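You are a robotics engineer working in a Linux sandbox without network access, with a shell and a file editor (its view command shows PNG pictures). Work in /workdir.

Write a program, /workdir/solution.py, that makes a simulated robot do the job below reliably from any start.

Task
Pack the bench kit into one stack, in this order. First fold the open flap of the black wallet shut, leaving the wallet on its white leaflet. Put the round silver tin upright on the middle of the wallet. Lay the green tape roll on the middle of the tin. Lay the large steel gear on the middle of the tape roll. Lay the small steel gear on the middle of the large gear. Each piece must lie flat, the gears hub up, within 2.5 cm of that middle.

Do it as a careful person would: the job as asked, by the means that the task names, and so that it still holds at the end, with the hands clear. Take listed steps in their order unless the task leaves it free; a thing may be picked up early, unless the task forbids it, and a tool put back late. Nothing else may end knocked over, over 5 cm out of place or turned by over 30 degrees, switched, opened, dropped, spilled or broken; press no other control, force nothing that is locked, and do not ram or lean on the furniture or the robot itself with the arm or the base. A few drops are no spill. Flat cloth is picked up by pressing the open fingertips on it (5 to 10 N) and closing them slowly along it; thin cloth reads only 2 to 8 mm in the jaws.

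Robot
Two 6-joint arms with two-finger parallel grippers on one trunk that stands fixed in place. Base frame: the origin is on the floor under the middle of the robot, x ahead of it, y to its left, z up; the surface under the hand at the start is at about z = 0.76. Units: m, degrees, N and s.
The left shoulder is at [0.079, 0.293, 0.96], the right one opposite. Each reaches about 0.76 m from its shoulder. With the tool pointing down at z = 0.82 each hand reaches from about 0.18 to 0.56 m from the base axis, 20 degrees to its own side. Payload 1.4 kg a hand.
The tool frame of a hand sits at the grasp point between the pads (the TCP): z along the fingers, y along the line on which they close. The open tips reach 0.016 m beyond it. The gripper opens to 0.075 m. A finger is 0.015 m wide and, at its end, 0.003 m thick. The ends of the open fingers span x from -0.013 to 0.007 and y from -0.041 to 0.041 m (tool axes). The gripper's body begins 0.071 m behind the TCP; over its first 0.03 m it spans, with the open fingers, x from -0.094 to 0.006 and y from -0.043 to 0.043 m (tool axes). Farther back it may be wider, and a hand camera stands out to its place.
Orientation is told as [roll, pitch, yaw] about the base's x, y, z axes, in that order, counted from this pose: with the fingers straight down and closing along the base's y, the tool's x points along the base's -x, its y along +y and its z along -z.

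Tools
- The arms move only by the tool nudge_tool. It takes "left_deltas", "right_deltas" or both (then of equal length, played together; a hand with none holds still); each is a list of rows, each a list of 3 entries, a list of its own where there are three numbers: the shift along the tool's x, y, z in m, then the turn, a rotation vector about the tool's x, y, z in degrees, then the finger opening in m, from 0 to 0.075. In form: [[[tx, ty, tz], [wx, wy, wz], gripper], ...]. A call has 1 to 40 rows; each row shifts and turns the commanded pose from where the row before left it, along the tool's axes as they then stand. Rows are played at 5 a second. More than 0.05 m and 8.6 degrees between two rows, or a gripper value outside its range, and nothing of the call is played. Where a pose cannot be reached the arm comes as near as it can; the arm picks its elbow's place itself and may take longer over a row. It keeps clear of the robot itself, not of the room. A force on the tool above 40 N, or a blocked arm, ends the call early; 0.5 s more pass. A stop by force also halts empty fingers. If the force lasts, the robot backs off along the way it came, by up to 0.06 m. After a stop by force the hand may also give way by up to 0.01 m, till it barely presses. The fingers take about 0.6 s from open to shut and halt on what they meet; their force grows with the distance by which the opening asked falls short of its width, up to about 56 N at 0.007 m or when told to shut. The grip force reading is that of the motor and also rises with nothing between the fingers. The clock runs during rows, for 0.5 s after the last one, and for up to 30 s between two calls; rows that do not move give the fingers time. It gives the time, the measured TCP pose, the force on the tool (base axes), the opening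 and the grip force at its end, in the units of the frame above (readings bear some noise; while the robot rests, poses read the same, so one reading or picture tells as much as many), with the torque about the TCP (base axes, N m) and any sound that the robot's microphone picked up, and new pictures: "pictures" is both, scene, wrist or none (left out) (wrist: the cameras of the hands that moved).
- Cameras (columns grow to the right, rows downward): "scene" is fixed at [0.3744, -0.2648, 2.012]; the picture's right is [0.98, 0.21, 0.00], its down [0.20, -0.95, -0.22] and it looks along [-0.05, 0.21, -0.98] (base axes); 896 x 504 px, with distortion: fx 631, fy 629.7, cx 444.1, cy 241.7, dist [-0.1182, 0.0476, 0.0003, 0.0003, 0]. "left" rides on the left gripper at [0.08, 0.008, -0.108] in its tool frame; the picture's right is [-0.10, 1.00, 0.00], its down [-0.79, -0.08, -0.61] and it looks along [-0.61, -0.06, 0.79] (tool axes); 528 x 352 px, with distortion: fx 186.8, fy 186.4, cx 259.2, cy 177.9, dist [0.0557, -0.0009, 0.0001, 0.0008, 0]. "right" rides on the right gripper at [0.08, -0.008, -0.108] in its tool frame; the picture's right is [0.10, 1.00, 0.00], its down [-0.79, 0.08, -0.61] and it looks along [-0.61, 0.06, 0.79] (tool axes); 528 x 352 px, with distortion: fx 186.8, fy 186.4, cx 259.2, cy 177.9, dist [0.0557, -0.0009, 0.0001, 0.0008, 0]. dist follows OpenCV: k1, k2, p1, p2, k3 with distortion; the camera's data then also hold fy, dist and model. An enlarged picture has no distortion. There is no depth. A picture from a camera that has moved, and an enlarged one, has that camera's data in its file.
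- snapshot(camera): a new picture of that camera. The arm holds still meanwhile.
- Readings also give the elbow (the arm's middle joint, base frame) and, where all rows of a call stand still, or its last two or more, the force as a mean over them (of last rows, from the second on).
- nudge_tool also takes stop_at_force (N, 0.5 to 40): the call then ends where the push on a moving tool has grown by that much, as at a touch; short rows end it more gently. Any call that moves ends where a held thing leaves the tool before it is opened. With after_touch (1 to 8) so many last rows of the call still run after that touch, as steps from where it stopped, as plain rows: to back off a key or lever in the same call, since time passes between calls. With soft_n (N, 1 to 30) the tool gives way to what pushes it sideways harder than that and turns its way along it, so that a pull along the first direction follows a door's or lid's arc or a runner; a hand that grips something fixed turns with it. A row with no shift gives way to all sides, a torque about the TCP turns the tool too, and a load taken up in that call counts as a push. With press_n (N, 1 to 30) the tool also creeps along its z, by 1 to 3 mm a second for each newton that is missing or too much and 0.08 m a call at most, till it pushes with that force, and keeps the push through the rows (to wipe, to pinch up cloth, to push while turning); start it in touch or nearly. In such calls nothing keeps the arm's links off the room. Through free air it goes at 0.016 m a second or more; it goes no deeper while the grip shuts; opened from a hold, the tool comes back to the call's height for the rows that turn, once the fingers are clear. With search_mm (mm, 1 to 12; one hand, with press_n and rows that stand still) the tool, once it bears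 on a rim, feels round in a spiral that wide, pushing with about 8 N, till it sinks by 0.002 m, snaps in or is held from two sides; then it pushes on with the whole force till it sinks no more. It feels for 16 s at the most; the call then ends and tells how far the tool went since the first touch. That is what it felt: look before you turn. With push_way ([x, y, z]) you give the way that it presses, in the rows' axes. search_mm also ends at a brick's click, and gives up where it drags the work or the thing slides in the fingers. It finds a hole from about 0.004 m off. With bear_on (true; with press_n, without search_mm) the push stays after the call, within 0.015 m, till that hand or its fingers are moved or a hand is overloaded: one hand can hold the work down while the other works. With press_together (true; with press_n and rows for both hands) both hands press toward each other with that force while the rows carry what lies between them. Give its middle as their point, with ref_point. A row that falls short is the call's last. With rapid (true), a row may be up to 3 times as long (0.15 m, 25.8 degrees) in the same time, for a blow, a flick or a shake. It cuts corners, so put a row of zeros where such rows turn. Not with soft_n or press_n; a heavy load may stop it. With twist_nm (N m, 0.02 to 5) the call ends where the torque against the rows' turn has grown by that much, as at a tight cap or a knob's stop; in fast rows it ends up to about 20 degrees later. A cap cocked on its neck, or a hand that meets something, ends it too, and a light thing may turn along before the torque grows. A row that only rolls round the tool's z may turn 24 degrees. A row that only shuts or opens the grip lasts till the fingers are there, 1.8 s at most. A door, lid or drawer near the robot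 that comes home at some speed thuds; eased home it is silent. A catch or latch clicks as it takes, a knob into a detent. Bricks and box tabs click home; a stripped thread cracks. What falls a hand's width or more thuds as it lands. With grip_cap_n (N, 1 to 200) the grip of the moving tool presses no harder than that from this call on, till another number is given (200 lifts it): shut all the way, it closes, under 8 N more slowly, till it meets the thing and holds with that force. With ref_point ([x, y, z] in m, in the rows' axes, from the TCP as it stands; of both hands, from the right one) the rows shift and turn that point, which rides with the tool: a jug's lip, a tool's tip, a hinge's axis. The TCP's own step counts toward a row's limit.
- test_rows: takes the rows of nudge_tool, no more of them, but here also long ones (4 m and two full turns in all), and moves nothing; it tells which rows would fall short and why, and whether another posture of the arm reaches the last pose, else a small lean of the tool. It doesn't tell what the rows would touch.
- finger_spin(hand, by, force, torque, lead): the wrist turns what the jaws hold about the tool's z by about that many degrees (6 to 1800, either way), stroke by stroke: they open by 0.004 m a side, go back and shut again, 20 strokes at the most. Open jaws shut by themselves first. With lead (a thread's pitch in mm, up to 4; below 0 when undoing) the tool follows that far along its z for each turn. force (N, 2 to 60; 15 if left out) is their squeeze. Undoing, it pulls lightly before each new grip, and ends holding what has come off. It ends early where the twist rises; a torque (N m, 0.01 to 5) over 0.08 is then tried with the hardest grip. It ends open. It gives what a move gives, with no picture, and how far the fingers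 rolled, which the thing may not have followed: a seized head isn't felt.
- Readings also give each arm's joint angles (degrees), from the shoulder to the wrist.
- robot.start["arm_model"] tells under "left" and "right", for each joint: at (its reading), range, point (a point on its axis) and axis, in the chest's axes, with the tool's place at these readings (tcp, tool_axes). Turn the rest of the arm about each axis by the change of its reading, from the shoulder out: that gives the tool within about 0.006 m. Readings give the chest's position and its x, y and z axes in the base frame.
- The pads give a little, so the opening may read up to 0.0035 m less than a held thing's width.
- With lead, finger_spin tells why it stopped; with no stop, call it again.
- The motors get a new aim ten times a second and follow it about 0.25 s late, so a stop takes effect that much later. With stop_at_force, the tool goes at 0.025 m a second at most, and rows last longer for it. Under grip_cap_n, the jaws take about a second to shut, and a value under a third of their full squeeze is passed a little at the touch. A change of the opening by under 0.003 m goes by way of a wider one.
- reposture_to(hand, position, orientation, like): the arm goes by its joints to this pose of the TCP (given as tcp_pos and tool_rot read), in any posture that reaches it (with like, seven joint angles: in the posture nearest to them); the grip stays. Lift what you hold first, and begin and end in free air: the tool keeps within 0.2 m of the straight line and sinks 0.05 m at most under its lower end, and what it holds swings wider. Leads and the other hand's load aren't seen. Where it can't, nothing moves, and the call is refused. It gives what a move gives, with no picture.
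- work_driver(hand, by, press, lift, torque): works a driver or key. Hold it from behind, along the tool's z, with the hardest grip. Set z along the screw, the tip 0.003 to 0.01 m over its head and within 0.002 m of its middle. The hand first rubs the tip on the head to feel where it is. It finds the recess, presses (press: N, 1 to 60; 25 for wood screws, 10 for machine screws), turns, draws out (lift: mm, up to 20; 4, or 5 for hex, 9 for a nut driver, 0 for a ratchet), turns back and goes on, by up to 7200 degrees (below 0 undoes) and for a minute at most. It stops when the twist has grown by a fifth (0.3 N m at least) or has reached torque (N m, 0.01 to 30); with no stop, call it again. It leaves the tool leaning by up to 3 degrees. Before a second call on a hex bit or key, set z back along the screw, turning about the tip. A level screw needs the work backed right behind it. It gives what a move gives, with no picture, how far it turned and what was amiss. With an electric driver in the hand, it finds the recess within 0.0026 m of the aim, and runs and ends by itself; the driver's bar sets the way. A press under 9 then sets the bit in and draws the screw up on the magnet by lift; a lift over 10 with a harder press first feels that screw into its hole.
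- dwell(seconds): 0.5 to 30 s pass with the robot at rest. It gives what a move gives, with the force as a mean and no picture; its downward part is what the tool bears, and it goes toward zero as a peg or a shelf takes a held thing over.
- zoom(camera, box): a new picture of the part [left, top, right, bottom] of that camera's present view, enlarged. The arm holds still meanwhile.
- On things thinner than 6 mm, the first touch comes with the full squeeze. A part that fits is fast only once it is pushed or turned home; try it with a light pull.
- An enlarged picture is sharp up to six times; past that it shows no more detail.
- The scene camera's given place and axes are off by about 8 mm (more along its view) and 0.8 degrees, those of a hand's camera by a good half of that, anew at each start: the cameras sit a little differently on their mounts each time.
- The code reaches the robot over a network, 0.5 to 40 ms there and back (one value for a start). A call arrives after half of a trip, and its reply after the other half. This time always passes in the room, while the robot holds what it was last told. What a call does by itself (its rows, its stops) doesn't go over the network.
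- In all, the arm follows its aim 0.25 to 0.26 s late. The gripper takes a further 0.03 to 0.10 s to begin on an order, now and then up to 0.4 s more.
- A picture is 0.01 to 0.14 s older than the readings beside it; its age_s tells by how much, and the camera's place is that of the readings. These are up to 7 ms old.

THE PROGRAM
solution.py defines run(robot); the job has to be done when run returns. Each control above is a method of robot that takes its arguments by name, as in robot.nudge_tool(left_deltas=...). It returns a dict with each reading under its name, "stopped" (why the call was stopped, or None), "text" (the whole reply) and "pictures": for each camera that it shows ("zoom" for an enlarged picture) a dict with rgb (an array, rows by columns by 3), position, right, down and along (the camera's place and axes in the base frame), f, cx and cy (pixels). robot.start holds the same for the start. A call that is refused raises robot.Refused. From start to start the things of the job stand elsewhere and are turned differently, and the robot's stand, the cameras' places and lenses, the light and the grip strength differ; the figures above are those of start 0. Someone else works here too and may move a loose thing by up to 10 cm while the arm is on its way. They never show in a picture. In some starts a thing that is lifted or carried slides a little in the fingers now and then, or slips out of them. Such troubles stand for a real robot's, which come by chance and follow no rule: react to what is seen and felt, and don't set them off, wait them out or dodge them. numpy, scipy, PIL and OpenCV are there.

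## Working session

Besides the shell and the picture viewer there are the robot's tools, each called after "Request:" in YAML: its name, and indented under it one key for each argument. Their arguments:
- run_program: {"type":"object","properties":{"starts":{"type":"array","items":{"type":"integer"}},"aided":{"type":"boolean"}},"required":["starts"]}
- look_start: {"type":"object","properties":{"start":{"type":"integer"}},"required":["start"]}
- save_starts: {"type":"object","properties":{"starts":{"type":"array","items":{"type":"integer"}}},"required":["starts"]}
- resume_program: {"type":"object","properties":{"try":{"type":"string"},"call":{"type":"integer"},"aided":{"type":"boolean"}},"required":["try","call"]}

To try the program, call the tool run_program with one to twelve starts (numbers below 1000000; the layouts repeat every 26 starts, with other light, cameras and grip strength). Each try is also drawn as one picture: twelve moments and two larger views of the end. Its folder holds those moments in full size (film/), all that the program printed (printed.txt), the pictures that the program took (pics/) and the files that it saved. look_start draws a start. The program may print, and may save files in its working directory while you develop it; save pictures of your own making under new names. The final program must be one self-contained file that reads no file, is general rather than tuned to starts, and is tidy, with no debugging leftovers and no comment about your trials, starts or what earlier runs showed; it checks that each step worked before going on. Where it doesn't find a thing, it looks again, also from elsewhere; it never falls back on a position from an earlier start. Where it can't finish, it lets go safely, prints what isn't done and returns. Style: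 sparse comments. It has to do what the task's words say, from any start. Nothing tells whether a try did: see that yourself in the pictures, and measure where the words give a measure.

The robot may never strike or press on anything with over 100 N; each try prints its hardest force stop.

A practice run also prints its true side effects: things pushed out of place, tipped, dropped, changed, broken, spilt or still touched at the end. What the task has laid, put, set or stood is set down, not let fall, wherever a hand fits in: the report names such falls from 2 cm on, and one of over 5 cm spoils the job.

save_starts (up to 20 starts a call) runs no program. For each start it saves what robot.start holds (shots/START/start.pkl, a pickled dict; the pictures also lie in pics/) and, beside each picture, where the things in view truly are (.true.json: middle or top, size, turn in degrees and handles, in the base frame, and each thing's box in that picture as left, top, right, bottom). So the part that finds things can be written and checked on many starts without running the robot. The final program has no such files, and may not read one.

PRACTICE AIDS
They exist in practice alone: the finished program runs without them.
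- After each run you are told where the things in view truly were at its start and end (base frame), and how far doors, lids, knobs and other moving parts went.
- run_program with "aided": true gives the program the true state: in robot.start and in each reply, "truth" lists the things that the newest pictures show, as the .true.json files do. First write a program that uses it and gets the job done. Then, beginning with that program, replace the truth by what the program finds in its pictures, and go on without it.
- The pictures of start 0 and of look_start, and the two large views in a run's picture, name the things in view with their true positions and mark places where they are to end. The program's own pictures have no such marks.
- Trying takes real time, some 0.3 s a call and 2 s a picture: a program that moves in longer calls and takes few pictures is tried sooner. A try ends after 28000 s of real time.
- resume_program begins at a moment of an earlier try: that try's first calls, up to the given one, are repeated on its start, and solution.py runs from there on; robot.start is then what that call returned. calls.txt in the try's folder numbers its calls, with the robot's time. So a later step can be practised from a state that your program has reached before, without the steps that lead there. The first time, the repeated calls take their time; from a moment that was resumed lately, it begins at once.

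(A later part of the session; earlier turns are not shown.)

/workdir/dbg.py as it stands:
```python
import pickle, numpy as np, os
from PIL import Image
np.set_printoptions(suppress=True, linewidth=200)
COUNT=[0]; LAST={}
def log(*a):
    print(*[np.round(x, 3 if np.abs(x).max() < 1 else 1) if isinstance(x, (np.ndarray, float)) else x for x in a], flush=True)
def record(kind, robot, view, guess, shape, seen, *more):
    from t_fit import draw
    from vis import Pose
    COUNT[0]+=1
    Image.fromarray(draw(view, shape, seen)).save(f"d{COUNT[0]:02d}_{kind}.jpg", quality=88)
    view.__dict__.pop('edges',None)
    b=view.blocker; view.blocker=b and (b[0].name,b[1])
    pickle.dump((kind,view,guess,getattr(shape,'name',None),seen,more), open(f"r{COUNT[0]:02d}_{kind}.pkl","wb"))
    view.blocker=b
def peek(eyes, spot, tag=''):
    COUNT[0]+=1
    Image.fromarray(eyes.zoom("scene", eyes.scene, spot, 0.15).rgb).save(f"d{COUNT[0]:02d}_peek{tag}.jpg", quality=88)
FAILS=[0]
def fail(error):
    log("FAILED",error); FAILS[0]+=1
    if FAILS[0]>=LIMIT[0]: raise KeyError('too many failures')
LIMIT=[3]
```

```bash
cd /workdir && cat fold.py && cat eyes.py
```

```text
from arm import *
from wal import *
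from scipy.spatial import cKDTree


class Ground:
    """Where the scene picture shows anything but bare bench; what stands well off the work may be tall."""

    def __init__(self, view, spot):
        self.plan = Plan(view, np.array([0.45, 0.0, TABLE + 0.015]), 0.75, 0.003)
        colour = np.log(self.plan.rgb.astype(np.float32) + 8)
        slope = np.hypot(*(cv2.Sobel(colour.mean(2), -1, a, 1 - a, scale=0.125) for a in (0, 1)))
        colour = blur(colour, 1.0)
        near = cv2.circle(np.zeros(slope.shape, np.uint8), (250, 250), 80, 1, -1) & (slope < 0.02) & self.plan.valid
        colour -= np.median(colour[near > 0], 0)
        light = colour.mean(2)
        self.busy = ((slope > 0.07) | (light < -0.7) | (np.ptp(colour, axis=2) > 0.25)).astype(np.uint8)
        self.tall = self.without(self.busy.copy(), spot, 0.21, 0.035)

    def without(self, cells, centre, radius, fade):
        """Wipe a disc from the cells and give the nearness to those that are left."""
        cell = (centre[:2] - self.plan.origin) / self.plan.step
        cv2.circle(cells, (int(cell[0]), int(cell[1])), int(radius / self.plan.step), 0, -1)
        return np.exp(-(cv2.distanceTransform(1 - cells, cv2.DIST_L2, 3) * self.plan.step / fade) ** 2)

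    def clear(self, centre, radius):
        self.near = self.without(self.busy, centre, radius, 0.015)

    def risk(self, points):
        """Grows with the cluttered area that the points are over, the more the lower they are."""
        points = points[np.argsort(points[:, 2])]
        points = points[np.unique(np.floor(points[:, :2] / 0.015) @ [1, 1000], return_index=True)[1]]
        cells, height = (points[:, :2] - self.plan.origin) / self.plan.step, points[:, 2] - TABLE
        low = np.interp(height, [0.01, 0.025, 0.04, 0.06, 0.075, 0.2], [4, 1.5, 0.6, 0.45, 0.05, 0])
        high = np.interp(height, [0.2, 0.24], [0.5, 0])
        return float(sample(self.near, cells) @ low + sample(self.tall, cells) @ high)


def flap_gap(points):
    """Distance of points, given in the flap's frame, from the flap."""
    half = np.array([LENGTH / 2, HALF_WIDTH, THICK / 2])
    return np.linalg.norm(np.maximum(np.abs(points - half * [1, 0, 1]) - half, 0), axis=-1).min()


class Stroke:
    """One way to bring the lower of two open fingers behind the flap; poses are in the hinge's frame."""
    fingers = {side: finger_points(side, OPEN) for side in (-1, 1)}

    def __init__(self, arm, axes, across, radius):
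        self.arm, self.axes, self.across, self.radius = arm, axes, across, radius
        lower = -1 if axes[2, 1] > 0 else 1
        self.tip = np.array([0.001, lower * OPEN / 2, 0.016])
        self.finger = self.fingers[lower]
        self.rest = np.vstack([self.fingers[-lower][::5], BODY])

    def at(self, angle, inward=0.0):
        """The hand's pose when the finger just touches the flap at that angle; its score is the tip's gap."""
        flap, spot = flap_frame(angle), np.array([self.radius - inward, self.across, 0])
        local = (self.finger - self.tip) @ self.axes.T @ flap.axes + spot
        gap = -local[(local[:, 0] < LENGTH) & (np.abs(local[:, 1]) < HALF_WIDTH), 2].min()
        return Pose(flap.apply(spot + (THICK + gap) * UP) - self.axes @ self.tip, self.axes, gap)

    def entry(self, angle):
        """The poses just outside the flap's outline and under the flap."""
        flap, under = flap_frame(angle), self.at(angle + 4)
        way = flap.axes @ unit(self.axes[:, 2] @ flap.axes * [1, 1, 0])
        for back in np.arange(0.02, 0.12, 0.005):
            outside = Pose(under.pos - back * way, self.axes)
            finger = outside.apply(self.finger)
            if min(flap_gap(flap.local(finger + rise * UP)) for rise in np.arange(0, 0.05, 0.01)) > 0.008:
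                break
        return outside, under


def strokes(arms, hinge, angle, ground):
    """Ways to fold the flap, the safest first."""
    found = []
    angles = np.linspace(angle, 10, 6)
    spins = (-112, -90, -70, -57, -45, 45, 57, 70, 90, 112)
    spots = ((-0.031, 0.092), (-0.031, 0.075), (-0.022, 0.086), (0, 0.086), (0.022, 0.086), (0.031, 0.075), (0.031, 0.092))
    for arm, turned, tilt, spin in product(arms, range(-80, 81, 10), (46, 54, 62, 69, 75), spins):
        axes = hinge.axes.T @ tool_axes(arm.heading(hinge.pos) + turned, tilt, spin)
        for across, radius in spots:
            stroke = Stroke(arm, axes, across, radius)
            first = stroke.at(angle)
            if first.score > 0.022 or arm.chain.margin(hinge @ first) < 2:
                continue
            poses = [stroke.at(a) for a in angles]
            hold = min(HALF_WIDTH - abs(across), LENGTH - radius)
            slant = max(pose.score for pose in poses[:4]) / hold
            gap = min(flap_gap(flap_frame(a).local(pose.apply(stroke.rest))) for a, pose in zip(angles, poses))
            if slant > 2.2 or gap < 0.008:
                continue
            entry = [hinge @ pose for pose in stroke.entry(angle)]
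            room = arm.chain.margin(*entry, *(hinge @ pose for pose in poses))
            cloud = np.vstack([pose.apply(HULL) for pose in entry] + [arm.chain.forearm(pose) for pose in entry])
            low = min(cloud[:, 2].min(), (hinge @ poses[-1]).apply(HULL)[:, 2].min()) - TABLE
            if room > 2 and low > 0.007:
                stroke.info = dict(side=arm.side, turned=turned, tilt=tilt, spin=spin, across=across, slant=round(slant, 2), gap=round(gap * 1e3), room=round(room), low=round(low * 1e3), risk=round(ground.risk(cloud), 1))  #D
                stroke.cost = (20 * slant ** 2 + ground.risk(cloud) + max(0, 12 - room) + 500 * max(0, 0.02 - gap)
                               + 700 * max(0, 0.03 - low) + 1000 * (0.022 - hold))
                found.append(stroke)
    return sorted(found, key=lambda stroke: stroke.cost)


def holds(arm, hinge, ground):
    """Poses, in the hinge's frame, in which shut fingers press the wallet's base down."""
    found, points = [], hand_points(0)
    for turned, tilt, spin in product(range(-75, 76, 15), (15, 28, 40, 52), (-90, -45, 0, 45, 90)):
        axes = hinge.axes.T @ tool_axes(arm.heading(hinge.pos) + turned, tilt, spin)
        for across in (-0.018, 0, 0.018):
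            pose = Pose([-0.084, across, 0] - 0.016 * axes[:, 2], axes)
            placed = hinge @ pose
            room = arm.chain.margin(placed, Pose(placed.pos + 0.04 * UP, placed.axes))
            if room > 4 and (placed.apply(BODY)[:, 2] > TABLE + 0.03).all():
                pose.cloud = pose.apply(points)
                pose.score = ground.risk(hinge.apply(pose.cloud)) + max(0, 12 - room) + 0.05 * tilt + 100 * abs(across)
                pose.info = (turned, tilt, spin, across, round(room))  #D
                found.append(pose)
    return sorted(found, key=lambda pose: pose.score)


def plan_fold(arms, hinge, angle, ground):
    """A stroke, a hold for the other hand (or None) and the angle down to which that can stay."""
    plans = []
    angles = np.r_[angle, np.arange(120, 59, -15)]
    options = strokes(arms, hinge, angle, ground)
    for arm, other in (arms, arms[::-1]):
        mine = [stroke for stroke in options if stroke.arm is arm][:25]
        plans += [(stroke.cost + 60, stroke, None, angle) for stroke in mine[:1]]
        presses = holds(other, hinge, ground) if mine else []
        for hold in presses:
            hold.free = np.array([flap_gap(flap_frame(a).local(hold.cloud)) for a in angles]) > 0.015
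        for stroke in mine:
            trees = [cKDTree(stroke.at(a).apply(HULL)) for a in angles]
            for hold in presses:
                least = stroke.cost + hold.score
                if least >= min(plan[0] for plan in plans):
                    break
                until = None
                for a, tree, free in zip(angles, trees, hold.free):
                    if not free or tree.query(hold.cloud, distance_upper_bound=0.03)[0].min() < 0.03:
                        break
                    until = a
                if until is not None and until <= 105:
                    plans.append((least + 0.4 * (until - 60), stroke, hold, until))
    if not plans:
        raise Failed("no hand can get behind the wallet's flap")
    return min(plans, key=lambda plan: plan[0])[1:]


def viewpoint(arm, pose, hinge, angle, hold, ground):
    """A pose near the given one, in much the same posture, from which the hand's camera sees the wallet well."""
    shape, points = Wallet(angle), HULL[::3]
    rims = [hinge.apply(slab.apply(shape.rim[::6, :3])) for slab in shape.slabs]
    holder = hold and cKDTree(hinge.apply(hold.cloud))
    sideways, pitch = unit(pose.axes[:, 0] * [1, 1, 0]), unit(np.cross(UP, pose.axes[:, 2]))
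    spin = np.sign(arm.chain.solve(pose)[0][5]) * pose.axes[:, 2]
    choices = []
    for dip, roll in product((0, 0.2, 0.4), (0, 0.35, 0.7)):
        axes = turn(dip * pitch) @ turn(roll * spin) @ pose.axes
        lowest = (points @ axes[2]).min() + pose.pos[2]
        for up, back, aside in product((0, 0.03, 0.06), (0.02, 0.06, 0.1, 0.14), (-0.04, 0, 0.04, 0.08)):
            pos = pose.pos + max(TABLE + 0.095 + up - lowest, 0.03) * UP + aside * sideways + back * np.cross(UP, pitch)
            place, shown = Pose(pos, axes), []
            camera = place @ arm.camera
            for rim in rims:
                x, y, z = camera.local(rim).T
                shown.append(((np.abs(x) < 1.1 * z) & (y > -0.74 * z) & (y < 0)).mean())
            sight = unit(rims[1].mean(0) - camera.pos)
            facing = abs(sight @ hinge.axes @ shape.slabs[1].axes[:, 2])
            worth = (2 * sum(shown) + min(facing, 0.4) + min(-sight[2], 0.4) - 2.5 * np.linalg.norm(pos - pose.pos)
                     - 0.8 * dip - 0.3 * roll - 0.02 * ground.risk(place.apply(BODY)))
            choices.append((worth, place))
    for _, place in sorted(choices, key=lambda choice: -choice[0]):
        if arm.chain.margin(place) > 3 and not (hold and holder.query(place.apply(points))[0].min() < 0.04):
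            print("viewpoint", round(_, 2), np.round((place.pos - pose.pos) * 1e3), np.round(np.degrees(turn_of(pose.axes.T @ place.axes))))  #D
            return place
    raise Failed("there is no place from which to look at the flap")
from fold import *
from srch import *
from dbg import *  #D

ANY_ANGLE, WIDE_OPEN = range(0, 176, 8), range(96, 176, 8)
SCENE_SPREAD = [0.02, 0.02, 0.001, 0.001, 0.001, 0.2, 0.2]
HAND_SPREAD = [0.04, 0.04, 0.03, 0.08, 0.08, 0.1, 0.2]
AGAIN_SPREAD = [0.003, 0.003, 0.0015, 0.008, 0.008, 0.02, 0.2]
SURE = {TIN: 0.76, TAPE: 0.7, LARGE: 0.36, SMALL: 0.36}
GOOD = {TIN: 0.74, TAPE: 0.78, LARGE: 0.58, SMALL: 0.6}
STACKED = {TIN: 0.6, TAPE: 0.7, LARGE: 0.5, SMALL: 0.645}
SEAT = MIDDLE - [0.004, 0, 0]
OFF_CENTRE = {TIN: 0.02, TAPE: 0.018, LARGE: 0.015, SMALL: 0.0075}


class Sight:
    """A thing as one hand saw it, and the turn that corrects that hand's reading of its own attitude."""

    def __init__(self, arm, seen, axes):
        self.skew, self.score = axes @ seen.axes.T, seen.score
        self.pose = Pose(arm.pose.pos + self.skew @ (seen.pos - arm.pose.pos), axes)

    def expected(self, arm):
        """How the thing should look from where the hand is now."""
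        return Pose(arm.pose.pos + self.skew.T @ (self.pose.pos - arm.pose.pos), self.skew.T @ self.pose.axes)

    def command(self, pose):
        return Pose(pose.pos, self.skew.T @ pose.axes)

    def at(self, local):
        return self.command(self.pose @ local)


def level_sight(arm, seen):
    """A sight of something that lies level, unless it leans by more than the hand can be wrong."""
    lean = righting(seen.axes[:, 2], UP)
    return Sight(arm, seen, turn(lean * (np.linalg.norm(lean) < 0.15)) @ seen.axes)


def at_height(point, view, height):
    """The point slid along the line of sight, along which the scene camera tells little."""
    return view.pos + (point - view.pos) * (height - view.pos[2]) / (point[2] - view.pos[2])


def grounded(point, view):
    """The point on the bench, unless it clearly lies higher."""
    return point if point[2] > TABLE + 0.013 else at_height(point, view, TABLE)


class Eyes:
    """Finds the things of the job with the scene camera and the hands' cameras."""

    def __init__(self, robot, arms):
        self.robot, self.arms = robot, arms
        self.scene = self.close_up = self.wallet = None
        self.places = {}

    def picture(self, camera):
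        return View(self.robot.snapshot(camera=camera)["pictures"][camera])

    def zoom(self, camera, view, points, margin):
        """An enlarged picture of the points, with a margin (m) around them."""
        points = np.atleast_2d(points)
        uv, pad = view.project(points), margin / np.maximum(view.pixel(points), 1e-5)[:, None]
        low, high = np.maximum((uv - pad).min(0), 0), np.minimum((uv + pad).max(0), view.size)
        reach = np.clip(((high - low) / view.size).max(), 0.15, 0.99) * view.size / 2
        centre = np.clip((low + high) / 2, reach, view.size - reach - 1)
        box = [int(v) for v in (*(centre - reach), *(centre + reach))]
        near = View(self.robot.zoom(camera=camera, box=box)["pictures"]["zoom"])
        near.tint = view.tint if camera == "scene" else near.tint
        return near

    def hand_view(self, arm, points, margin):
        """An enlarged picture from a hand, with its camera's true place and with the fingers masked."""
        lens = arm.pose @ arm.camera
        arm.lens.pos, arm.lens.axes = lens.pos, lens.axes
        view = self.zoom(arm.side, arm.lens, points, margin)
        camera = arm.pose @ arm.mount @ arm.pose.inverse() @ Pose(view.pos, view.axes)
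        view.pos, view.axes = camera.pos, camera.axes
        view.mask = np.zeros(view.size[::-1], np.uint8)
        for side in (-1, 1):
            uv = view.project(arm.pose.apply(finger_points(side, arm.width, 0.008)))
            cv2.fillConvexPoly(view.mask, cv2.convexHull(uv.astype(np.int32)), 1)
        return view

    def calibrate(self, arm):
        """Find where the fingers truly are in the hand's camera."""
        arm.lens = self.picture(arm.side)
        arm.camera = arm.pose.inverse() @ Pose(arm.lens.pos, arm.lens.axes)
        fingers = locate_fingers(self.hand_view_plain(arm), arm.pose, arm.width)
        log("fingers", arm.side, fingers.score, arm.pose.local(fingers.pos) * 1e3)  #D
        if fingers.score > 0.6:
            arm.mount = fingers.inverse() @ arm.pose

    def hand_view_plain(self, arm):
        return self.zoom(arm.side, arm.lens, arm.pose.pos, 0.056)

    def park(self):
        for arm in sorted(self.arms, key=lambda arm: -arm.pose.pos[2]):
            arm.park()

    def survey(self):
        self.park()
        self.scene = self.picture("scene")
        return self.scene

    def lookouts(self):
        """Views of the bench from the hands, for what the scene camera does not show."""
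        for arm, heading in product(self.arms, (-40, -5, 30)):
            heading *= 1 if arm.side == "left" else -1
            way = np.array([np.cos(np.radians(heading)), np.sin(np.radians(heading)), 0])
            spot = np.r_[arm.chain.points[0][:2], TABLE] + 0.44 * way
            axes = tool_axes(heading, 12)
            arm.travel(Pose(spot - 0.255 * axes[:, 2], axes))
            yield spot, self.hand_view(arm, spot, 0.13)
            if heading in (30, -30):
                arm.park()

    def best_wallet(self, view, guesses, angles):
        last = self.wallet
        if last:
            guesses = [guess for guess in guesses
                       if guess.axes[:, 0] @ last.axes[:, 0] > 0.6 and np.linalg.norm(guess.pos - last.pos) < 0.18]
        fits = [fit_wallet(view, guess, angles, 0.016, SCENE_SPREAD, 3) for guess in guesses]
        fits = [pose for pose in fits if pose.score > 0.55 and on_paper(pose, view) > 0.45]
        return max(fits, key=lambda pose: pose.merit + 2 * on_paper(pose, view), default=None)

    def find_wallet(self, angles):
        """The pose of the wallet's hinge on the bench, with the flap's angle."""
        scene = self.survey()
        best = self.wallet and self.best_wallet(scene, [self.wallet], angles)
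        if best is None:
            best = (self.best_wallet(scene, wallet_guesses(scene, 3), angles)
                    or self.best_wallet(scene, wallet_guesses(scene, 8), angles))
        elif best.score < 0.85:
            best = self.best_wallet(scene, [best] + wallet_guesses(scene, 8), angles) or best
        if best is None:
            found = (self.best_wallet(view, wallet_guesses(view, 3), angles) for _, view in self.lookouts())
            best = next(filter(None, found), None)
            scene = self.survey()
        if best is None:
            raise Failed("the wallet was not found")
        ends = best.apply(np.array([[-0.06, 0, 0], [0.06 if max(angles) > 90 else -0.05, 0, 0.03]]))
        self.close_up = self.zoom("scene", scene, ends, 0.085)
        closer = fit_wallet(self.close_up, Pose([*best.pos[:2], TABLE + PIVOT], best.axes), angles, 0.01, SCENE_SPREAD)
        record("scene", self.robot, self.close_up, best, Wallet(closer.angle), closer)  #D
        best = closer if closer.score > 0.6 else best
        level = turn(righting(best.axes[:, 2], UP)) @ best.axes
        self.wallet = Pose([*best.pos[:2], TABLE + PIVOT], level, best.score)
        self.wallet.angle = best.angle
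        log("scene wallet", best.score, best.pos, "yaw", np.degrees(np.arctan2(level[1, 0], level[0, 0])), "angle", best.angle)  #D
        return self.wallet

    def see_wallet(self, arm, guess, angles, within, view=None):
        if view is None:
            slabs = [slab for angle in (angles[0], angles[-1], np.mean(angles)) for slab in Wallet(angle).slabs]
            view = self.hand_view(arm, guess.apply(np.vstack([slab.apply(Wallet.rim[::9, :3]) for slab in slabs])), 0.035)
        seen = fit_wallet(view, guess, angles, within, *((HAND_SPREAD, 40) if within > 0.01 else (AGAIN_SPREAD, 8)))
        record("hand", self.robot, view, guess, Wallet(seen.angle), seen, angles, within)  #D
        sight = Sight(arm, seen, self.wallet.axes)
        sight.angle = seen.angle
        log("wallet", arm.side, seen.score, "off", (seen.pos - guess.pos) * 1e3, "angle", seen.angle, "skew", np.degrees(turn_of(sight.skew)))  #D
        return sight

    def inspect_wallet(self, arm, angles):
        """Take a hand's camera to the wallet and look at all of it."""
        middle = self.wallet.apply(MIDDLE * (self.wallet.angle < 100))
        choices = [tool_axes(arm.heading(middle), tilt) for tilt in range(15, 60, 5)]
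        poses = [Pose(middle - 0.17 * axes[:, 2] + 0.01 * UP, axes) for axes in choices]
        arm.travel(max(poses, key=lambda pose: min(arm.chain.margin(pose), 6)))
        sight = self.see_wallet(arm, self.wallet, angles, 0.05)
        if sight.score < 0.6:
            raise Failed("the wallet is not where it was seen")
        return sight

    def find(self, piece):
        """Where a piece stands; the hands have to be out of the way."""
        centres = [np.array([x, y, TABLE]) for x in (0.36, 0.57) for y in np.arange(-0.42, 0.64, 0.21)]
        centres.sort(key=lambda centre: np.linalg.norm(centre - self.wallet.pos * [0.7, 1, 1]))
        doubtful = []
        for centre in [self.places[piece]] + centres if piece in self.places else centres:
            tile = self.zoom("scene", self.scene, centre, 0.185)
            for other in PIECES:
                if other is piece or other not in self.places:
                    for pose in sightings(other, tile, tile.middle(), 0.36):
                        if pose.score > SURE[other]:
                            self.places[other] = grounded(pose.pos, tile)
                            log("found", other.name, pose.pos, pose.score)  #D
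                            if other is piece:
                                return self.places[piece]
                            break
                        doubtful += [pose] * (other is piece)
        doubtful.sort(key=lambda pose: -pose.score)
        closer = ((pose.pos, self.zoom("scene", self.scene, pose.pos, 0.07), 0.04) for pose in doubtful[:4])
        for centre, view, half in chain(closer, ((spot, view, 0.2) for spot, view in self.lookouts())):
            poses = [pose for rise in (0, 0.02) for pose in sightings(piece, view, centre + rise * UP, half + piece.radius)]
            best = max(poses, key=lambda pose: pose.score, default=Pose(centre))
            log("closer", piece.name, best.pos, best.score)  #D
            if best.score > SURE[piece]:
                self.places[piece] = grounded(best.pos, view)
                return self.places[piece]
        raise Failed(f"the {piece.name} was not found")

    def see(self, arm, piece, guess, within, view=None):
        """A piece's pose as the hand's camera shows it, or None; it looks harder if the first fit is poor."""
        if view is None:
            view = self.hand_view(arm, guess.pos + piece.face / 2 * UP, piece.radius + within + 0.004)
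        rough = within > 0.01
        seen = locate(piece, view, guess, within, *((0.08, 0.014, 12) if rough else (0.024, 0.008, 5)))
        if seen.score < GOOD[piece]:
            log("   poor", seen.score)  #D
            wider = locate(piece, view, guess, max(within, 0.016), 0.3, 0.024 if rough else 0.012, 12)
            seen = wider if wider.score > seen.score + 0.04 else seen
        record("piece", self.robot, view, guess, piece, seen, within)  #D
        log("see", piece.name, seen.score, "off", (seen.pos - guess.pos) * 1e3, "lean", np.degrees(righting(UP, seen.axes[:, 2]))[:2])  #D
        return seen if seen.score > GOOD[piece] - (0.03 if rough else 0.1) else None

    def count_stacked(self, laid):
        """How many pieces lie properly on the wallet, the seat for the next, and that one's place if it is near."""
        middle = self.find_wallet([0]).apply(MIDDLE)
        view, stray = self.close_up, None
        for count in range(min(laid + 1, len(PIECES)), 0, -1):
            piece = PIECES[count - 1]
            floor = middle + sum(lower.height for lower in PIECES[:count - 1]) * UP
            top = locate(piece, view, Pose(floor), 0.035, 0.02, 0.008)
            record("stack", self.robot, view, Pose(floor), piece, top)  #D
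            foot = at_height(top.pos, view, floor[2])
            log("stacked?", piece.name, top.score, (foot - middle) * 1e3)  #D
            if top.score < STACKED[piece]:
                stray = view.blocker = None
                continue
            view.blocker = piece, top
            under = middle
            if count > 1:
                below = PIECES[count - 2]
                under = locate(below, view, Pose(floor - below.height * UP), 0.03, 0.02, 0.008)
                log("      on", below.name, under.score, (foot - at_height(under.pos, view, floor[2] - below.height)) * 1e3)  #D
                under = at_height(under.pos, view, floor[2] - below.height)
            if np.hypot(*(foot - under)[:2]) < OFF_CENTRE[piece]:
                return count, foot + piece.height * UP, stray
            stray = foot
        return 0, self.wallet.apply(SEAT), stray
```

```bash
cd /workdir && cat vis.py
```

```text
from contextlib import suppress
from copy import copy
from functools import cached_property
from itertools import chain, product

import cv2
import numpy as np
from scipy.spatial.transform import Rotation

UP = np.array([0.0, 0.0, 1.0])
TABLE = 0.76


def turn(vector):
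    return cv2.Rodrigues(np.asarray(vector, float))[0]


def turn_of(matrix):
    return Rotation.from_matrix(matrix).as_rotvec()


def unit(v):
    return v / np.linalg.norm(v, axis=-1, keepdims=True)


def righting(a, b):
    """The least turn that takes one direction to another."""
    axis = np.cross(a, b)
    return axis * np.arctan2(np.linalg.norm(axis), a @ b) / max(np.linalg.norm(axis), 1e-9)


def blur(image, sigma):
    return cv2.GaussianBlur(image, (0, 0), sigma)


def sample(image, uv):
    uv = np.asarray(uv, np.float32)
    if not uv.size:
        return np.zeros(uv.shape[:-1] + image.shape[2:], image.dtype)
    flat = uv if uv.ndim == 3 else uv[None]
    values = cv2.remap(image, flat[..., 0], flat[..., 1], cv2.INTER_LINEAR)
    return values if uv.ndim == 3 else values[0]


def edge_field(rgb, sigma=0.9):
    """Edge direction at each pixel as a doubled-angle vector, weighted by local contrast."""
    image = blur(np.log(rgb.astype(np.float32) + 24), sigma)
    gx, gy = cv2.Sobel(image, -1, 1, 0, scale=0.125), cv2.Sobel(image, -1, 0, 1, scale=0.125)
    xx, yy, xy = (blur((a * b).sum(2), sigma) for a, b in ((gx, gx), (gy, gy), (gx, gy)))
    energy = xx + yy
    noise = np.percentile(energy[energy > 0][::7], 25) if energy.any() else 1.0
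    level = blur(energy, 3 * sigma) + 0.5 * energy + 8 * noise
    return np.dstack([xx - yy, 2 * xy]) / level[..., None]


def doubled(normal):
    return np.stack([normal[..., 0] ** 2 - normal[..., 1] ** 2, 2 * normal[..., 0] * normal[..., 1]], -1)


class View:
    def __init__(self, picture):
        self.rgb = picture["rgb"]
        self.pos = np.array(picture["position"], float)
        axes = np.array([picture[k] for k in ("right", "down", "along")], float).T
        self.axes = Rotation.from_matrix(axes).as_matrix()
        self.f = np.array([picture["f"], picture.get("fy", picture["f"])], float)
        self.centre = np.array([picture["cx"], picture["cy"]], float)
        self.dist = np.array(picture.get("dist", np.zeros(5)), float)
        self.size = np.array(self.rgb.shape[1::-1])
        self.tint = np.median(self.rgb[::8, ::8].reshape(-1, 3), 0) + 8.0
        self.mask = self.blocker = None

    @cached_property
    def edges(self):
        return edge_field(self.rgb)

    def depth(self, points):
        return (points - self.pos) @ self.axes[:, 2]

    def pixel(self, point):
        """Size of a pixel at that point, in metres."""
        return self.depth(point) / self.f[0]

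    def project(self, points):
        local = (points - self.pos) @ self.axes
        z = np.maximum(local[..., 2], 1e-4)
        x, y = np.clip(local[..., 0] / z, -3, 3), np.clip(local[..., 1] / z, -3, 3)
        k1, k2, p1, p2, k3 = self.dist
        r = x * x + y * y
        gain = 1 + r * (k1 + r * (k2 + r * k3))
        u = x * gain + 2 * p1 * x * y + p2 * (r + 2 * x * x)
        v = y * gain + p1 * (r + 2 * y * y) + 2 * p2 * x * y
        return np.stack([u, v], -1) * self.f + self.centre

    def middle(self):
        """The point of the bench in the middle of the picture."""
        ray = self.axes @ [*(self.size / 2 - self.centre) / self.f, 1]
        return self.pos + ray * (TABLE - self.pos[2]) / ray[2]

    def inside(self, uv, margin=2):
        return np.all((uv > margin) & (uv < self.size - 1 - margin), -1)


class Plan:
    """A picture redrawn on the plane through a centre that faces up, or some other way."""

    def __init__(self, view, centre, half, step, normal=UP):
        self.view, self.step, self.normal, self.level = view, step, normal, centre @ normal
        first = np.array([1.0, 0, 0]) if normal is UP else unit(np.cross(view.axes[:, 1], normal))
        self.basis = np.array([first, np.cross(normal, first)])
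        self.origin = self.basis @ centre - half
        grid = np.dstack(np.meshgrid(*(self.origin[:, None] + step * np.arange(int(2 * half / step)))))
        uv = view.project(grid @ self.basis + self.level * normal)
        shrink = step / view.pixel(centre)
        source = blur(view.rgb, 0.4 * shrink) if shrink > 1.5 else view.rgb
        self.rgb, self.valid = sample(source, uv), view.inside(uv, 1)
        self.rgb[~self.valid] = 0

    def edges(self, sigma=0.8):
        inner = cv2.erode(self.valid.astype(np.uint8), np.ones((7, 7), np.uint8))
        return edge_field(self.rgb, sigma) * inner[..., None]

    def scale(self, points):
        """How much larger things at those points are drawn than they are."""
        return (self.level - self.view.pos @ self.normal) / ((points - self.view.pos) @ self.normal)

    def project(self, points):
        met = self.view.pos + (points - self.view.pos) * self.scale(points)[..., None]
        return (met @ self.basis.T - self.origin) / self.step


def polyline(corners, spacing=0.001):
    """Points along the segments between the corners, with their directions."""
    points, ways = [], []
    for a, b in zip(corners[:-1], corners[1:]):
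        a, b = np.array(a, float), np.array(b, float)
        count = max(1, round(np.linalg.norm(b - a) / spacing))
        points.append(a + (b - a) * ((np.arange(count) + 0.5) / count)[:, None])
        ways.append(np.tile(unit(b - a), (count, 1)))
    return np.hstack([np.vstack(points), np.vstack(ways)])


def circle(radius, z, spacing=0.001):
    a = np.linspace(0, 2 * np.pi, int(2 * np.pi * radius / spacing), endpoint=False)
    return np.c_[radius * np.cos(a), radius * np.sin(a), 0 * a + z, -np.sin(a), np.cos(a), 0 * a]


def behind(points, eye, radius, low, high):
    """Which points an upright cylinder about the origin hides from the eye."""
    ray = eye - points
    a = (ray[:, :2] ** 2).sum(1) + 1e-12
    b = (ray[:, :2] * points[:, :2]).sum(1) / a
    square = b * b - ((points[:, :2] ** 2).sum(1) - radius ** 2) / a
    root = np.sqrt(np.maximum(square, 0))
    rise = np.where(np.abs(ray[:, 2]) < 1e-9, 1e-9, ray[:, 2])
    t0, t1 = (low - points[:, 2]) / rise, (high - points[:, 2]) / rise
    enter = np.maximum.reduce([-b - root, np.minimum(t0, t1), 0 * a])
    leave = np.minimum.reduce([-b + root, np.maximum(t0, t1), 0 * a + 1])
    return (square > 0) & (leave > enter)


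class Piece:
    """A round thing: cylinders (radius, low, high), further circles (radius, z) and maybe teeth."""

    def __init__(self, name, solids, rings, teeth=0):
        self.name, self.solids, self.teeth = name, solids, teeth
        self.radius, self.height = max(s[0] for s in solids), solids[-1][2]
        self.face = max(s[2] for s in solids if s[0] == self.radius)
        lines = [circle(r, z) for r, z in rings]
        self.walls = solids
        if teeth:
            tip, root = self.radius, self.radius - 0.0027
            self.solids, self.walls = [(root, 0, self.face)] + solids[1:], solids[1:]
            angle = 2 * np.pi / teeth * (np.arange(teeth)[:, None] + [-0.29, -0.13, 0.13, 0.29]).ravel()
            radius = np.tile([root, tip, tip, root], teeth)
            corners = np.c_[radius * np.cos(angle), radius * np.sin(angle), 0 * angle]
            ring = np.vstack([corners, corners[:1]])
            lines.append(polyline(ring + self.face * UP, 0.0014))
            self.skirt = np.vstack([polyline([c, c + self.face * UP], 0.003) for c in corners[radius == tip]]
                                   + [polyline(corners[i + 1:i + 3]) for i in range(0, len(corners), 4)])
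        self.lines = np.vstack(lines)

    def hides(self, points, eye, slack=-0.0003):
        hidden = [behind(points, eye, r + slack, low - slack, high + slack) for r, low, high in self.solids]
        return np.any(hidden, 0)

    def outline(self, eye):
        """The edges that show from the eye, as rows of point and direction in the piece's frame."""
        lines = [self.lines]
        away, bearing = np.hypot(*eye[:2]), np.arctan2(eye[1], eye[0])
        for radius, low, high in self.walls:
            if away > max(1.5 * radius, 0.3 * abs(eye[2])):
                for a in bearing + np.arccos(radius / away) * np.array([-1, 1]):
                    foot = radius * np.array([np.cos(a), np.sin(a), 0])
                    lines.append(polyline([foot + low * UP, foot + high * UP]))
        if self.teeth:
            facing = (unit(self.skirt[:, :2]) * unit(eye - self.skirt[:, :3])[:, :2]).sum(1)
            lines.append(self.skirt[facing > 0.25])
        lines = np.vstack(lines)
        return lines[~self.hides(lines[:, :3], eye)]


def gear(name, radius, teeth):
    return Piece(name, [(radius, 0, 0.008), (0.009, 0.008, 0.016)],
                 [(0.009, 0.016), (0.004, 0.016), (0.009, 0.008)], teeth)


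TIN = Piece("silver tin", [(0.0345, 0, 0.02), (0.036, 0.02, 0.0277)],
            [(0.0343, 0), (0.0345, 0.0025), (0.036, 0.02), (0.0358, 0.0277)])
TAPE = Piece("green tape roll", [(0.031, 0, 0.019)],
             [(0.031, 0), (0.031, 0.019), (0.0203, 0.019), (0.0173, 0.019)])
LARGE = gear("large gear", 0.026, 32)
SMALL = gear("small gear", 0.02, 24)
PIECES = (TIN, TAPE, LARGE, SMALL)


class Pose:
    def __init__(self, pos, axes=np.eye(3), score=0.0):
        self.pos, self.axes, self.score = np.array(pos, float), np.array(axes, float), score

    def apply(self, points):
        return points @ self.axes.T + self.pos

    def local(self, points):
        return (points - self.pos) @ self.axes

    def __matmul__(self, other):
        return Pose(self.apply(other.pos), self.axes @ other.axes, other.score)

    def inverse(self):
        return Pose(-self.pos @ self.axes, self.axes.T)


def drawn(shape, pose, view, canvas):
    """A shape's edges as points in space, places on the canvas and normals there."""
    lines = shape.outline(pose.local(view.pos))
    points = pose.apply(lines[:, :3])
    uv = canvas.project(points)
    along = canvas.project(points + 1e-4 * lines[:, 3:] @ pose.axes.T) - uv
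    length = np.linalg.norm(along, axis=1)
    keep = length > 0.2 * length.sum() / max(len(length), 1)
    if view.mask is not None:
        keep &= sample(view.mask, view.project(points)) == 0
    if view.blocker is not None:
        piece, place = view.blocker
        keep &= ~piece.hides(place.local(points), place.local(view.pos), 0.001)
    normal = along[keep, ::-1] * [-1, 1] / length[keep, None]
    return points[keep], uv[keep], normal


def edge_score(shape, pose, view):
    _, uv, normal = drawn(shape, pose, view, view)
    keep = view.inside(uv)
    if keep.sum() < 30:
        return 0.0
    steps = np.linspace(-1, 1, 3)[None, :, None] * max(0.7, 0.00025 / view.pixel(pose.pos))
    field = sample(view.edges, uv[keep, None] + steps * normal[keep, None])
    match = (field * doubled(normal[keep])[:, None]).sum(2).max(1)
    return float(np.clip(match, 0, 0.7).mean() / 0.7 * min(1, keep.mean() / 0.7))


def refine(shape, pose, view, prior, spread, reaches=(2.0, 1.5, 1.0, 0.7, 0.5, 0.4, 0.4)):
    """Pull a pose onto the picture's edges; prior and spread (m and rad) hold what they leave free.

    A seventh spread lets the shape's hinge bend as well.
    """
    pose, stiffness = Pose(pose.pos, pose.axes), np.diag(1 / np.square(spread))
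    for reach in reaches:
        points, uv, normal = drawn(shape, pose, view, view)
        keep = view.inside(uv)
        if keep.sum() < 30:
            return Pose(pose.pos, pose.axes)
        points, uv, normal = points[keep], uv[keep], normal[keep]
        pixel = view.pixel(pose.pos)
        span = max(1.2, reach * 0.001 / pixel)
        steps = np.linspace(-2 * span, 2 * span, 25)
        field = sample(view.edges, uv[:, None] + steps[None, :, None] * normal[:, None])
        match = np.maximum((field * doubled(normal)[:, None]).sum(2), 0)
        peak = (match[:, 1:-1] >= match[:, :-2]) & (match[:, 1:-1] > match[:, 2:])
        merit = peak * match[:, 1:-1] * np.exp(-0.5 * (steps[1:-1] / span) ** 2)
        index, rows = merit.argmax(1) + 1, np.arange(len(uv))
        a, b, c = (match[rows, index + k] for k in (-1, 0, 1))
        gap = steps[index] + (steps[1] - steps[0]) * np.clip((a - c) / (2 * (a - 2 * b + c) - 1e-9), -1, 1)
        weight = np.minimum(b, 0.7) ** 2 * (merit.max(1) > 0.05)
        pull = np.stack([((view.project(points + 1e-5 * e) - uv) * normal).sum(1) / 1e-5 for e in np.eye(3)], 1)
        slope = np.hstack([pull, np.cross(points - pose.pos, pull)])
        off = np.r_[pose.pos - prior.pos, turn_of(pose.axes @ prior.axes.T)]
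        if len(spread) > 6:
            slope, off = np.c_[slope, slope[:, 3:] @ pose.axes[:, 1] * shape.swings(pose.local(points))], np.r_[off, 0]
        step = np.zeros(len(spread))
        for _ in range(3):
            w = weight / (1 + ((gap - slope @ step) / (0.5 * span)) ** 2) / (1.5 * span) ** 2
            step = np.linalg.solve(slope.T * w @ slope + stiffness, slope.T @ (w * gap) - stiffness @ off)
        pose = Pose(pose.pos + step[:3], turn(step[3:6]) @ pose.axes)
        if len(spread) > 6:
            shape.bend(np.degrees(step[6]))
    pose.score = edge_score(shape, pose, view)
    return pose


def match_map(shape, pose, plan, field):
    """How well the shape's edges fit at every shift in a plan, and the shift of its first cell."""
    _, uv, normal = drawn(shape, pose, plan.view, plan)
    if len(uv) < 30 or np.ptp(uv, axis=0).max() > 2 * len(field):
        return np.zeros(field.shape[:2], np.float32), np.zeros(2)
    low = np.floor(uv.min(0))
    cell = np.round(uv - low).astype(int)
    stencil = np.zeros((*(cell.max(0)[::-1] + 1), 2), np.float32)
    np.add.at(stencil, (cell[:, 1], cell[:, 0]), doubled(normal) / len(uv))
    half = np.array(stencil.shape[1::-1]) // 2
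    fit = sum(cv2.filter2D(field[..., k], -1, stencil[..., k], borderType=cv2.BORDER_CONSTANT) for k in (0, 1))
    return fit, -(low + half) * plan.step


def peaks(fit, count, gap):
    top = (fit == cv2.dilate(fit, np.ones((2 * gap + 1,) * 2, np.uint8))) & (fit > 0)
    rows, columns = np.nonzero(top)
    order = np.argsort(-fit[rows, columns])[:count]
    return [(fit[rows[i], columns[i]], np.array([columns[i], rows[i]])) for i in order]


def locate(piece, view, guess, within, lean=0.0, rise=0.0, keep=6):
    """Best pose of a piece within some distance of a guess whose lean and height are that unsure."""
    centre = guess.apply(piece.face * UP)
    sight = unit(centre - view.pos)
    level = within > 1.5 * rise and sight[2] < -0.35
    plan = Plan(view, centre, within + piece.radius + 0.012, 0.0007, UP if level else -sight)
    field = blur(plan.edges(), 0.8)
    across = unit(np.cross(UP, sight))
    rings = 0 if lean < 0.025 else int(np.ceil(lean / 0.12))
    leans = [np.array([a, b]) * lean / (rings + 0.4) for a, b in product(range(-rings, rings + 1), repeat=2)
             if a * a + b * b <= rings * rings + 1 and (b == 0 or lean > 0.1)]
    span = rise if level else within
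    found = []
    for depth in np.linspace(-span, span, 1 + 2 * round(span / 0.006)) if span > 0.003 else (0,):
        middle = centre + sight * depth / (sight @ plan.normal)
        for (a, b), phase in product(leans, np.arange(4) / 4 / piece.teeth if piece.teeth else (0,)):
            axes = turn(a * across + b * np.cross(across, UP)) @ guess.axes @ turn(2 * np.pi * phase * UP)
            pose = Pose(middle - axes[:, 2] * piece.face, axes)
            fit, first = match_map(piece, pose, plan, field)
            for value, cell in peaks(fit, 2, 4):
                shift = (first + cell * plan.step) @ plan.basis / plan.scale(middle)
                if np.linalg.norm(shift) < within * 1.2:
                    found.append((value, Pose(pose.pos + shift, axes)))
    found.sort(key=lambda item: -item[0])
    spread = [0.05, 0.05, max(rise, 0.0003), max(lean, 0.002), max(lean, 0.002), 1.0]
    short, long = (1.0, 0.8, 0.7, 0.6, 0.5, 0.4, 0.4), (3.0, 2.0, 1.5, 1.2, 1.0, 0.7, 0.5, 0.4, 0.4)
    schedules = [short] if piece.teeth else [short, long]
    fits = [refine(piece, pose, view, guess, spread, reaches) for _, pose in found[:keep] for reaches in schedules]
    return max(fits, key=lambda pose: pose.score, default=Pose(guess.pos, guess.axes))


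FINGER = np.array([[-28, 0, -16], [-4.2, 0, 16], [6.5, 0.3, 15.3], [7, 2.5, 15.3], [7, 6.4, -9], [7, 14.7, -30]]) / 1000


class Fingers:
    """Both fingers' outline as a hand camera sees it, in the tool frame."""

    def __init__(self, width):
        edge = FINGER + [0, width / 2, 0]
        self.lines = np.vstack([polyline(edge * [1, side, 1], 0.0007) for side in (-1, 1)])

    def outline(self, eye):
        return self.lines


def locate_fingers(view, hand, width):
    shape = Fingers(width)
    field = blur(view.edges, max(1.0, 0.0006 / view.pixel(hand.pos)))
    grid = np.arange(-0.011, 0.0111, 0.001)
    shifts = np.array([[a, b, 0] for a in grid for b in grid]) @ view.axes.T
    found = []
    for depth in np.arange(-0.009, 0.0091, 0.003):
        pose = Pose(hand.pos + depth * view.axes[:, 2], hand.axes)
        points, _, normal = drawn(shape, pose, view, view)
        fit = (sample(field, view.project(points + shifts[:, None])) * doubled(normal)).sum(2).mean(1)
        found.append((fit.max(), Pose(pose.pos + shifts[fit.argmax()], pose.axes)))
    found.sort(key=lambda item: -item[0])
    spread = [0.004] * 3 + [0.005] * 3
    fits = [refine(shape, pose, view, hand, spread, (1.0, 0.7, 0.5, 0.4, 0.4)) for _, pose in found[:3]]
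    return max(fits, key=lambda pose: pose.score)
```

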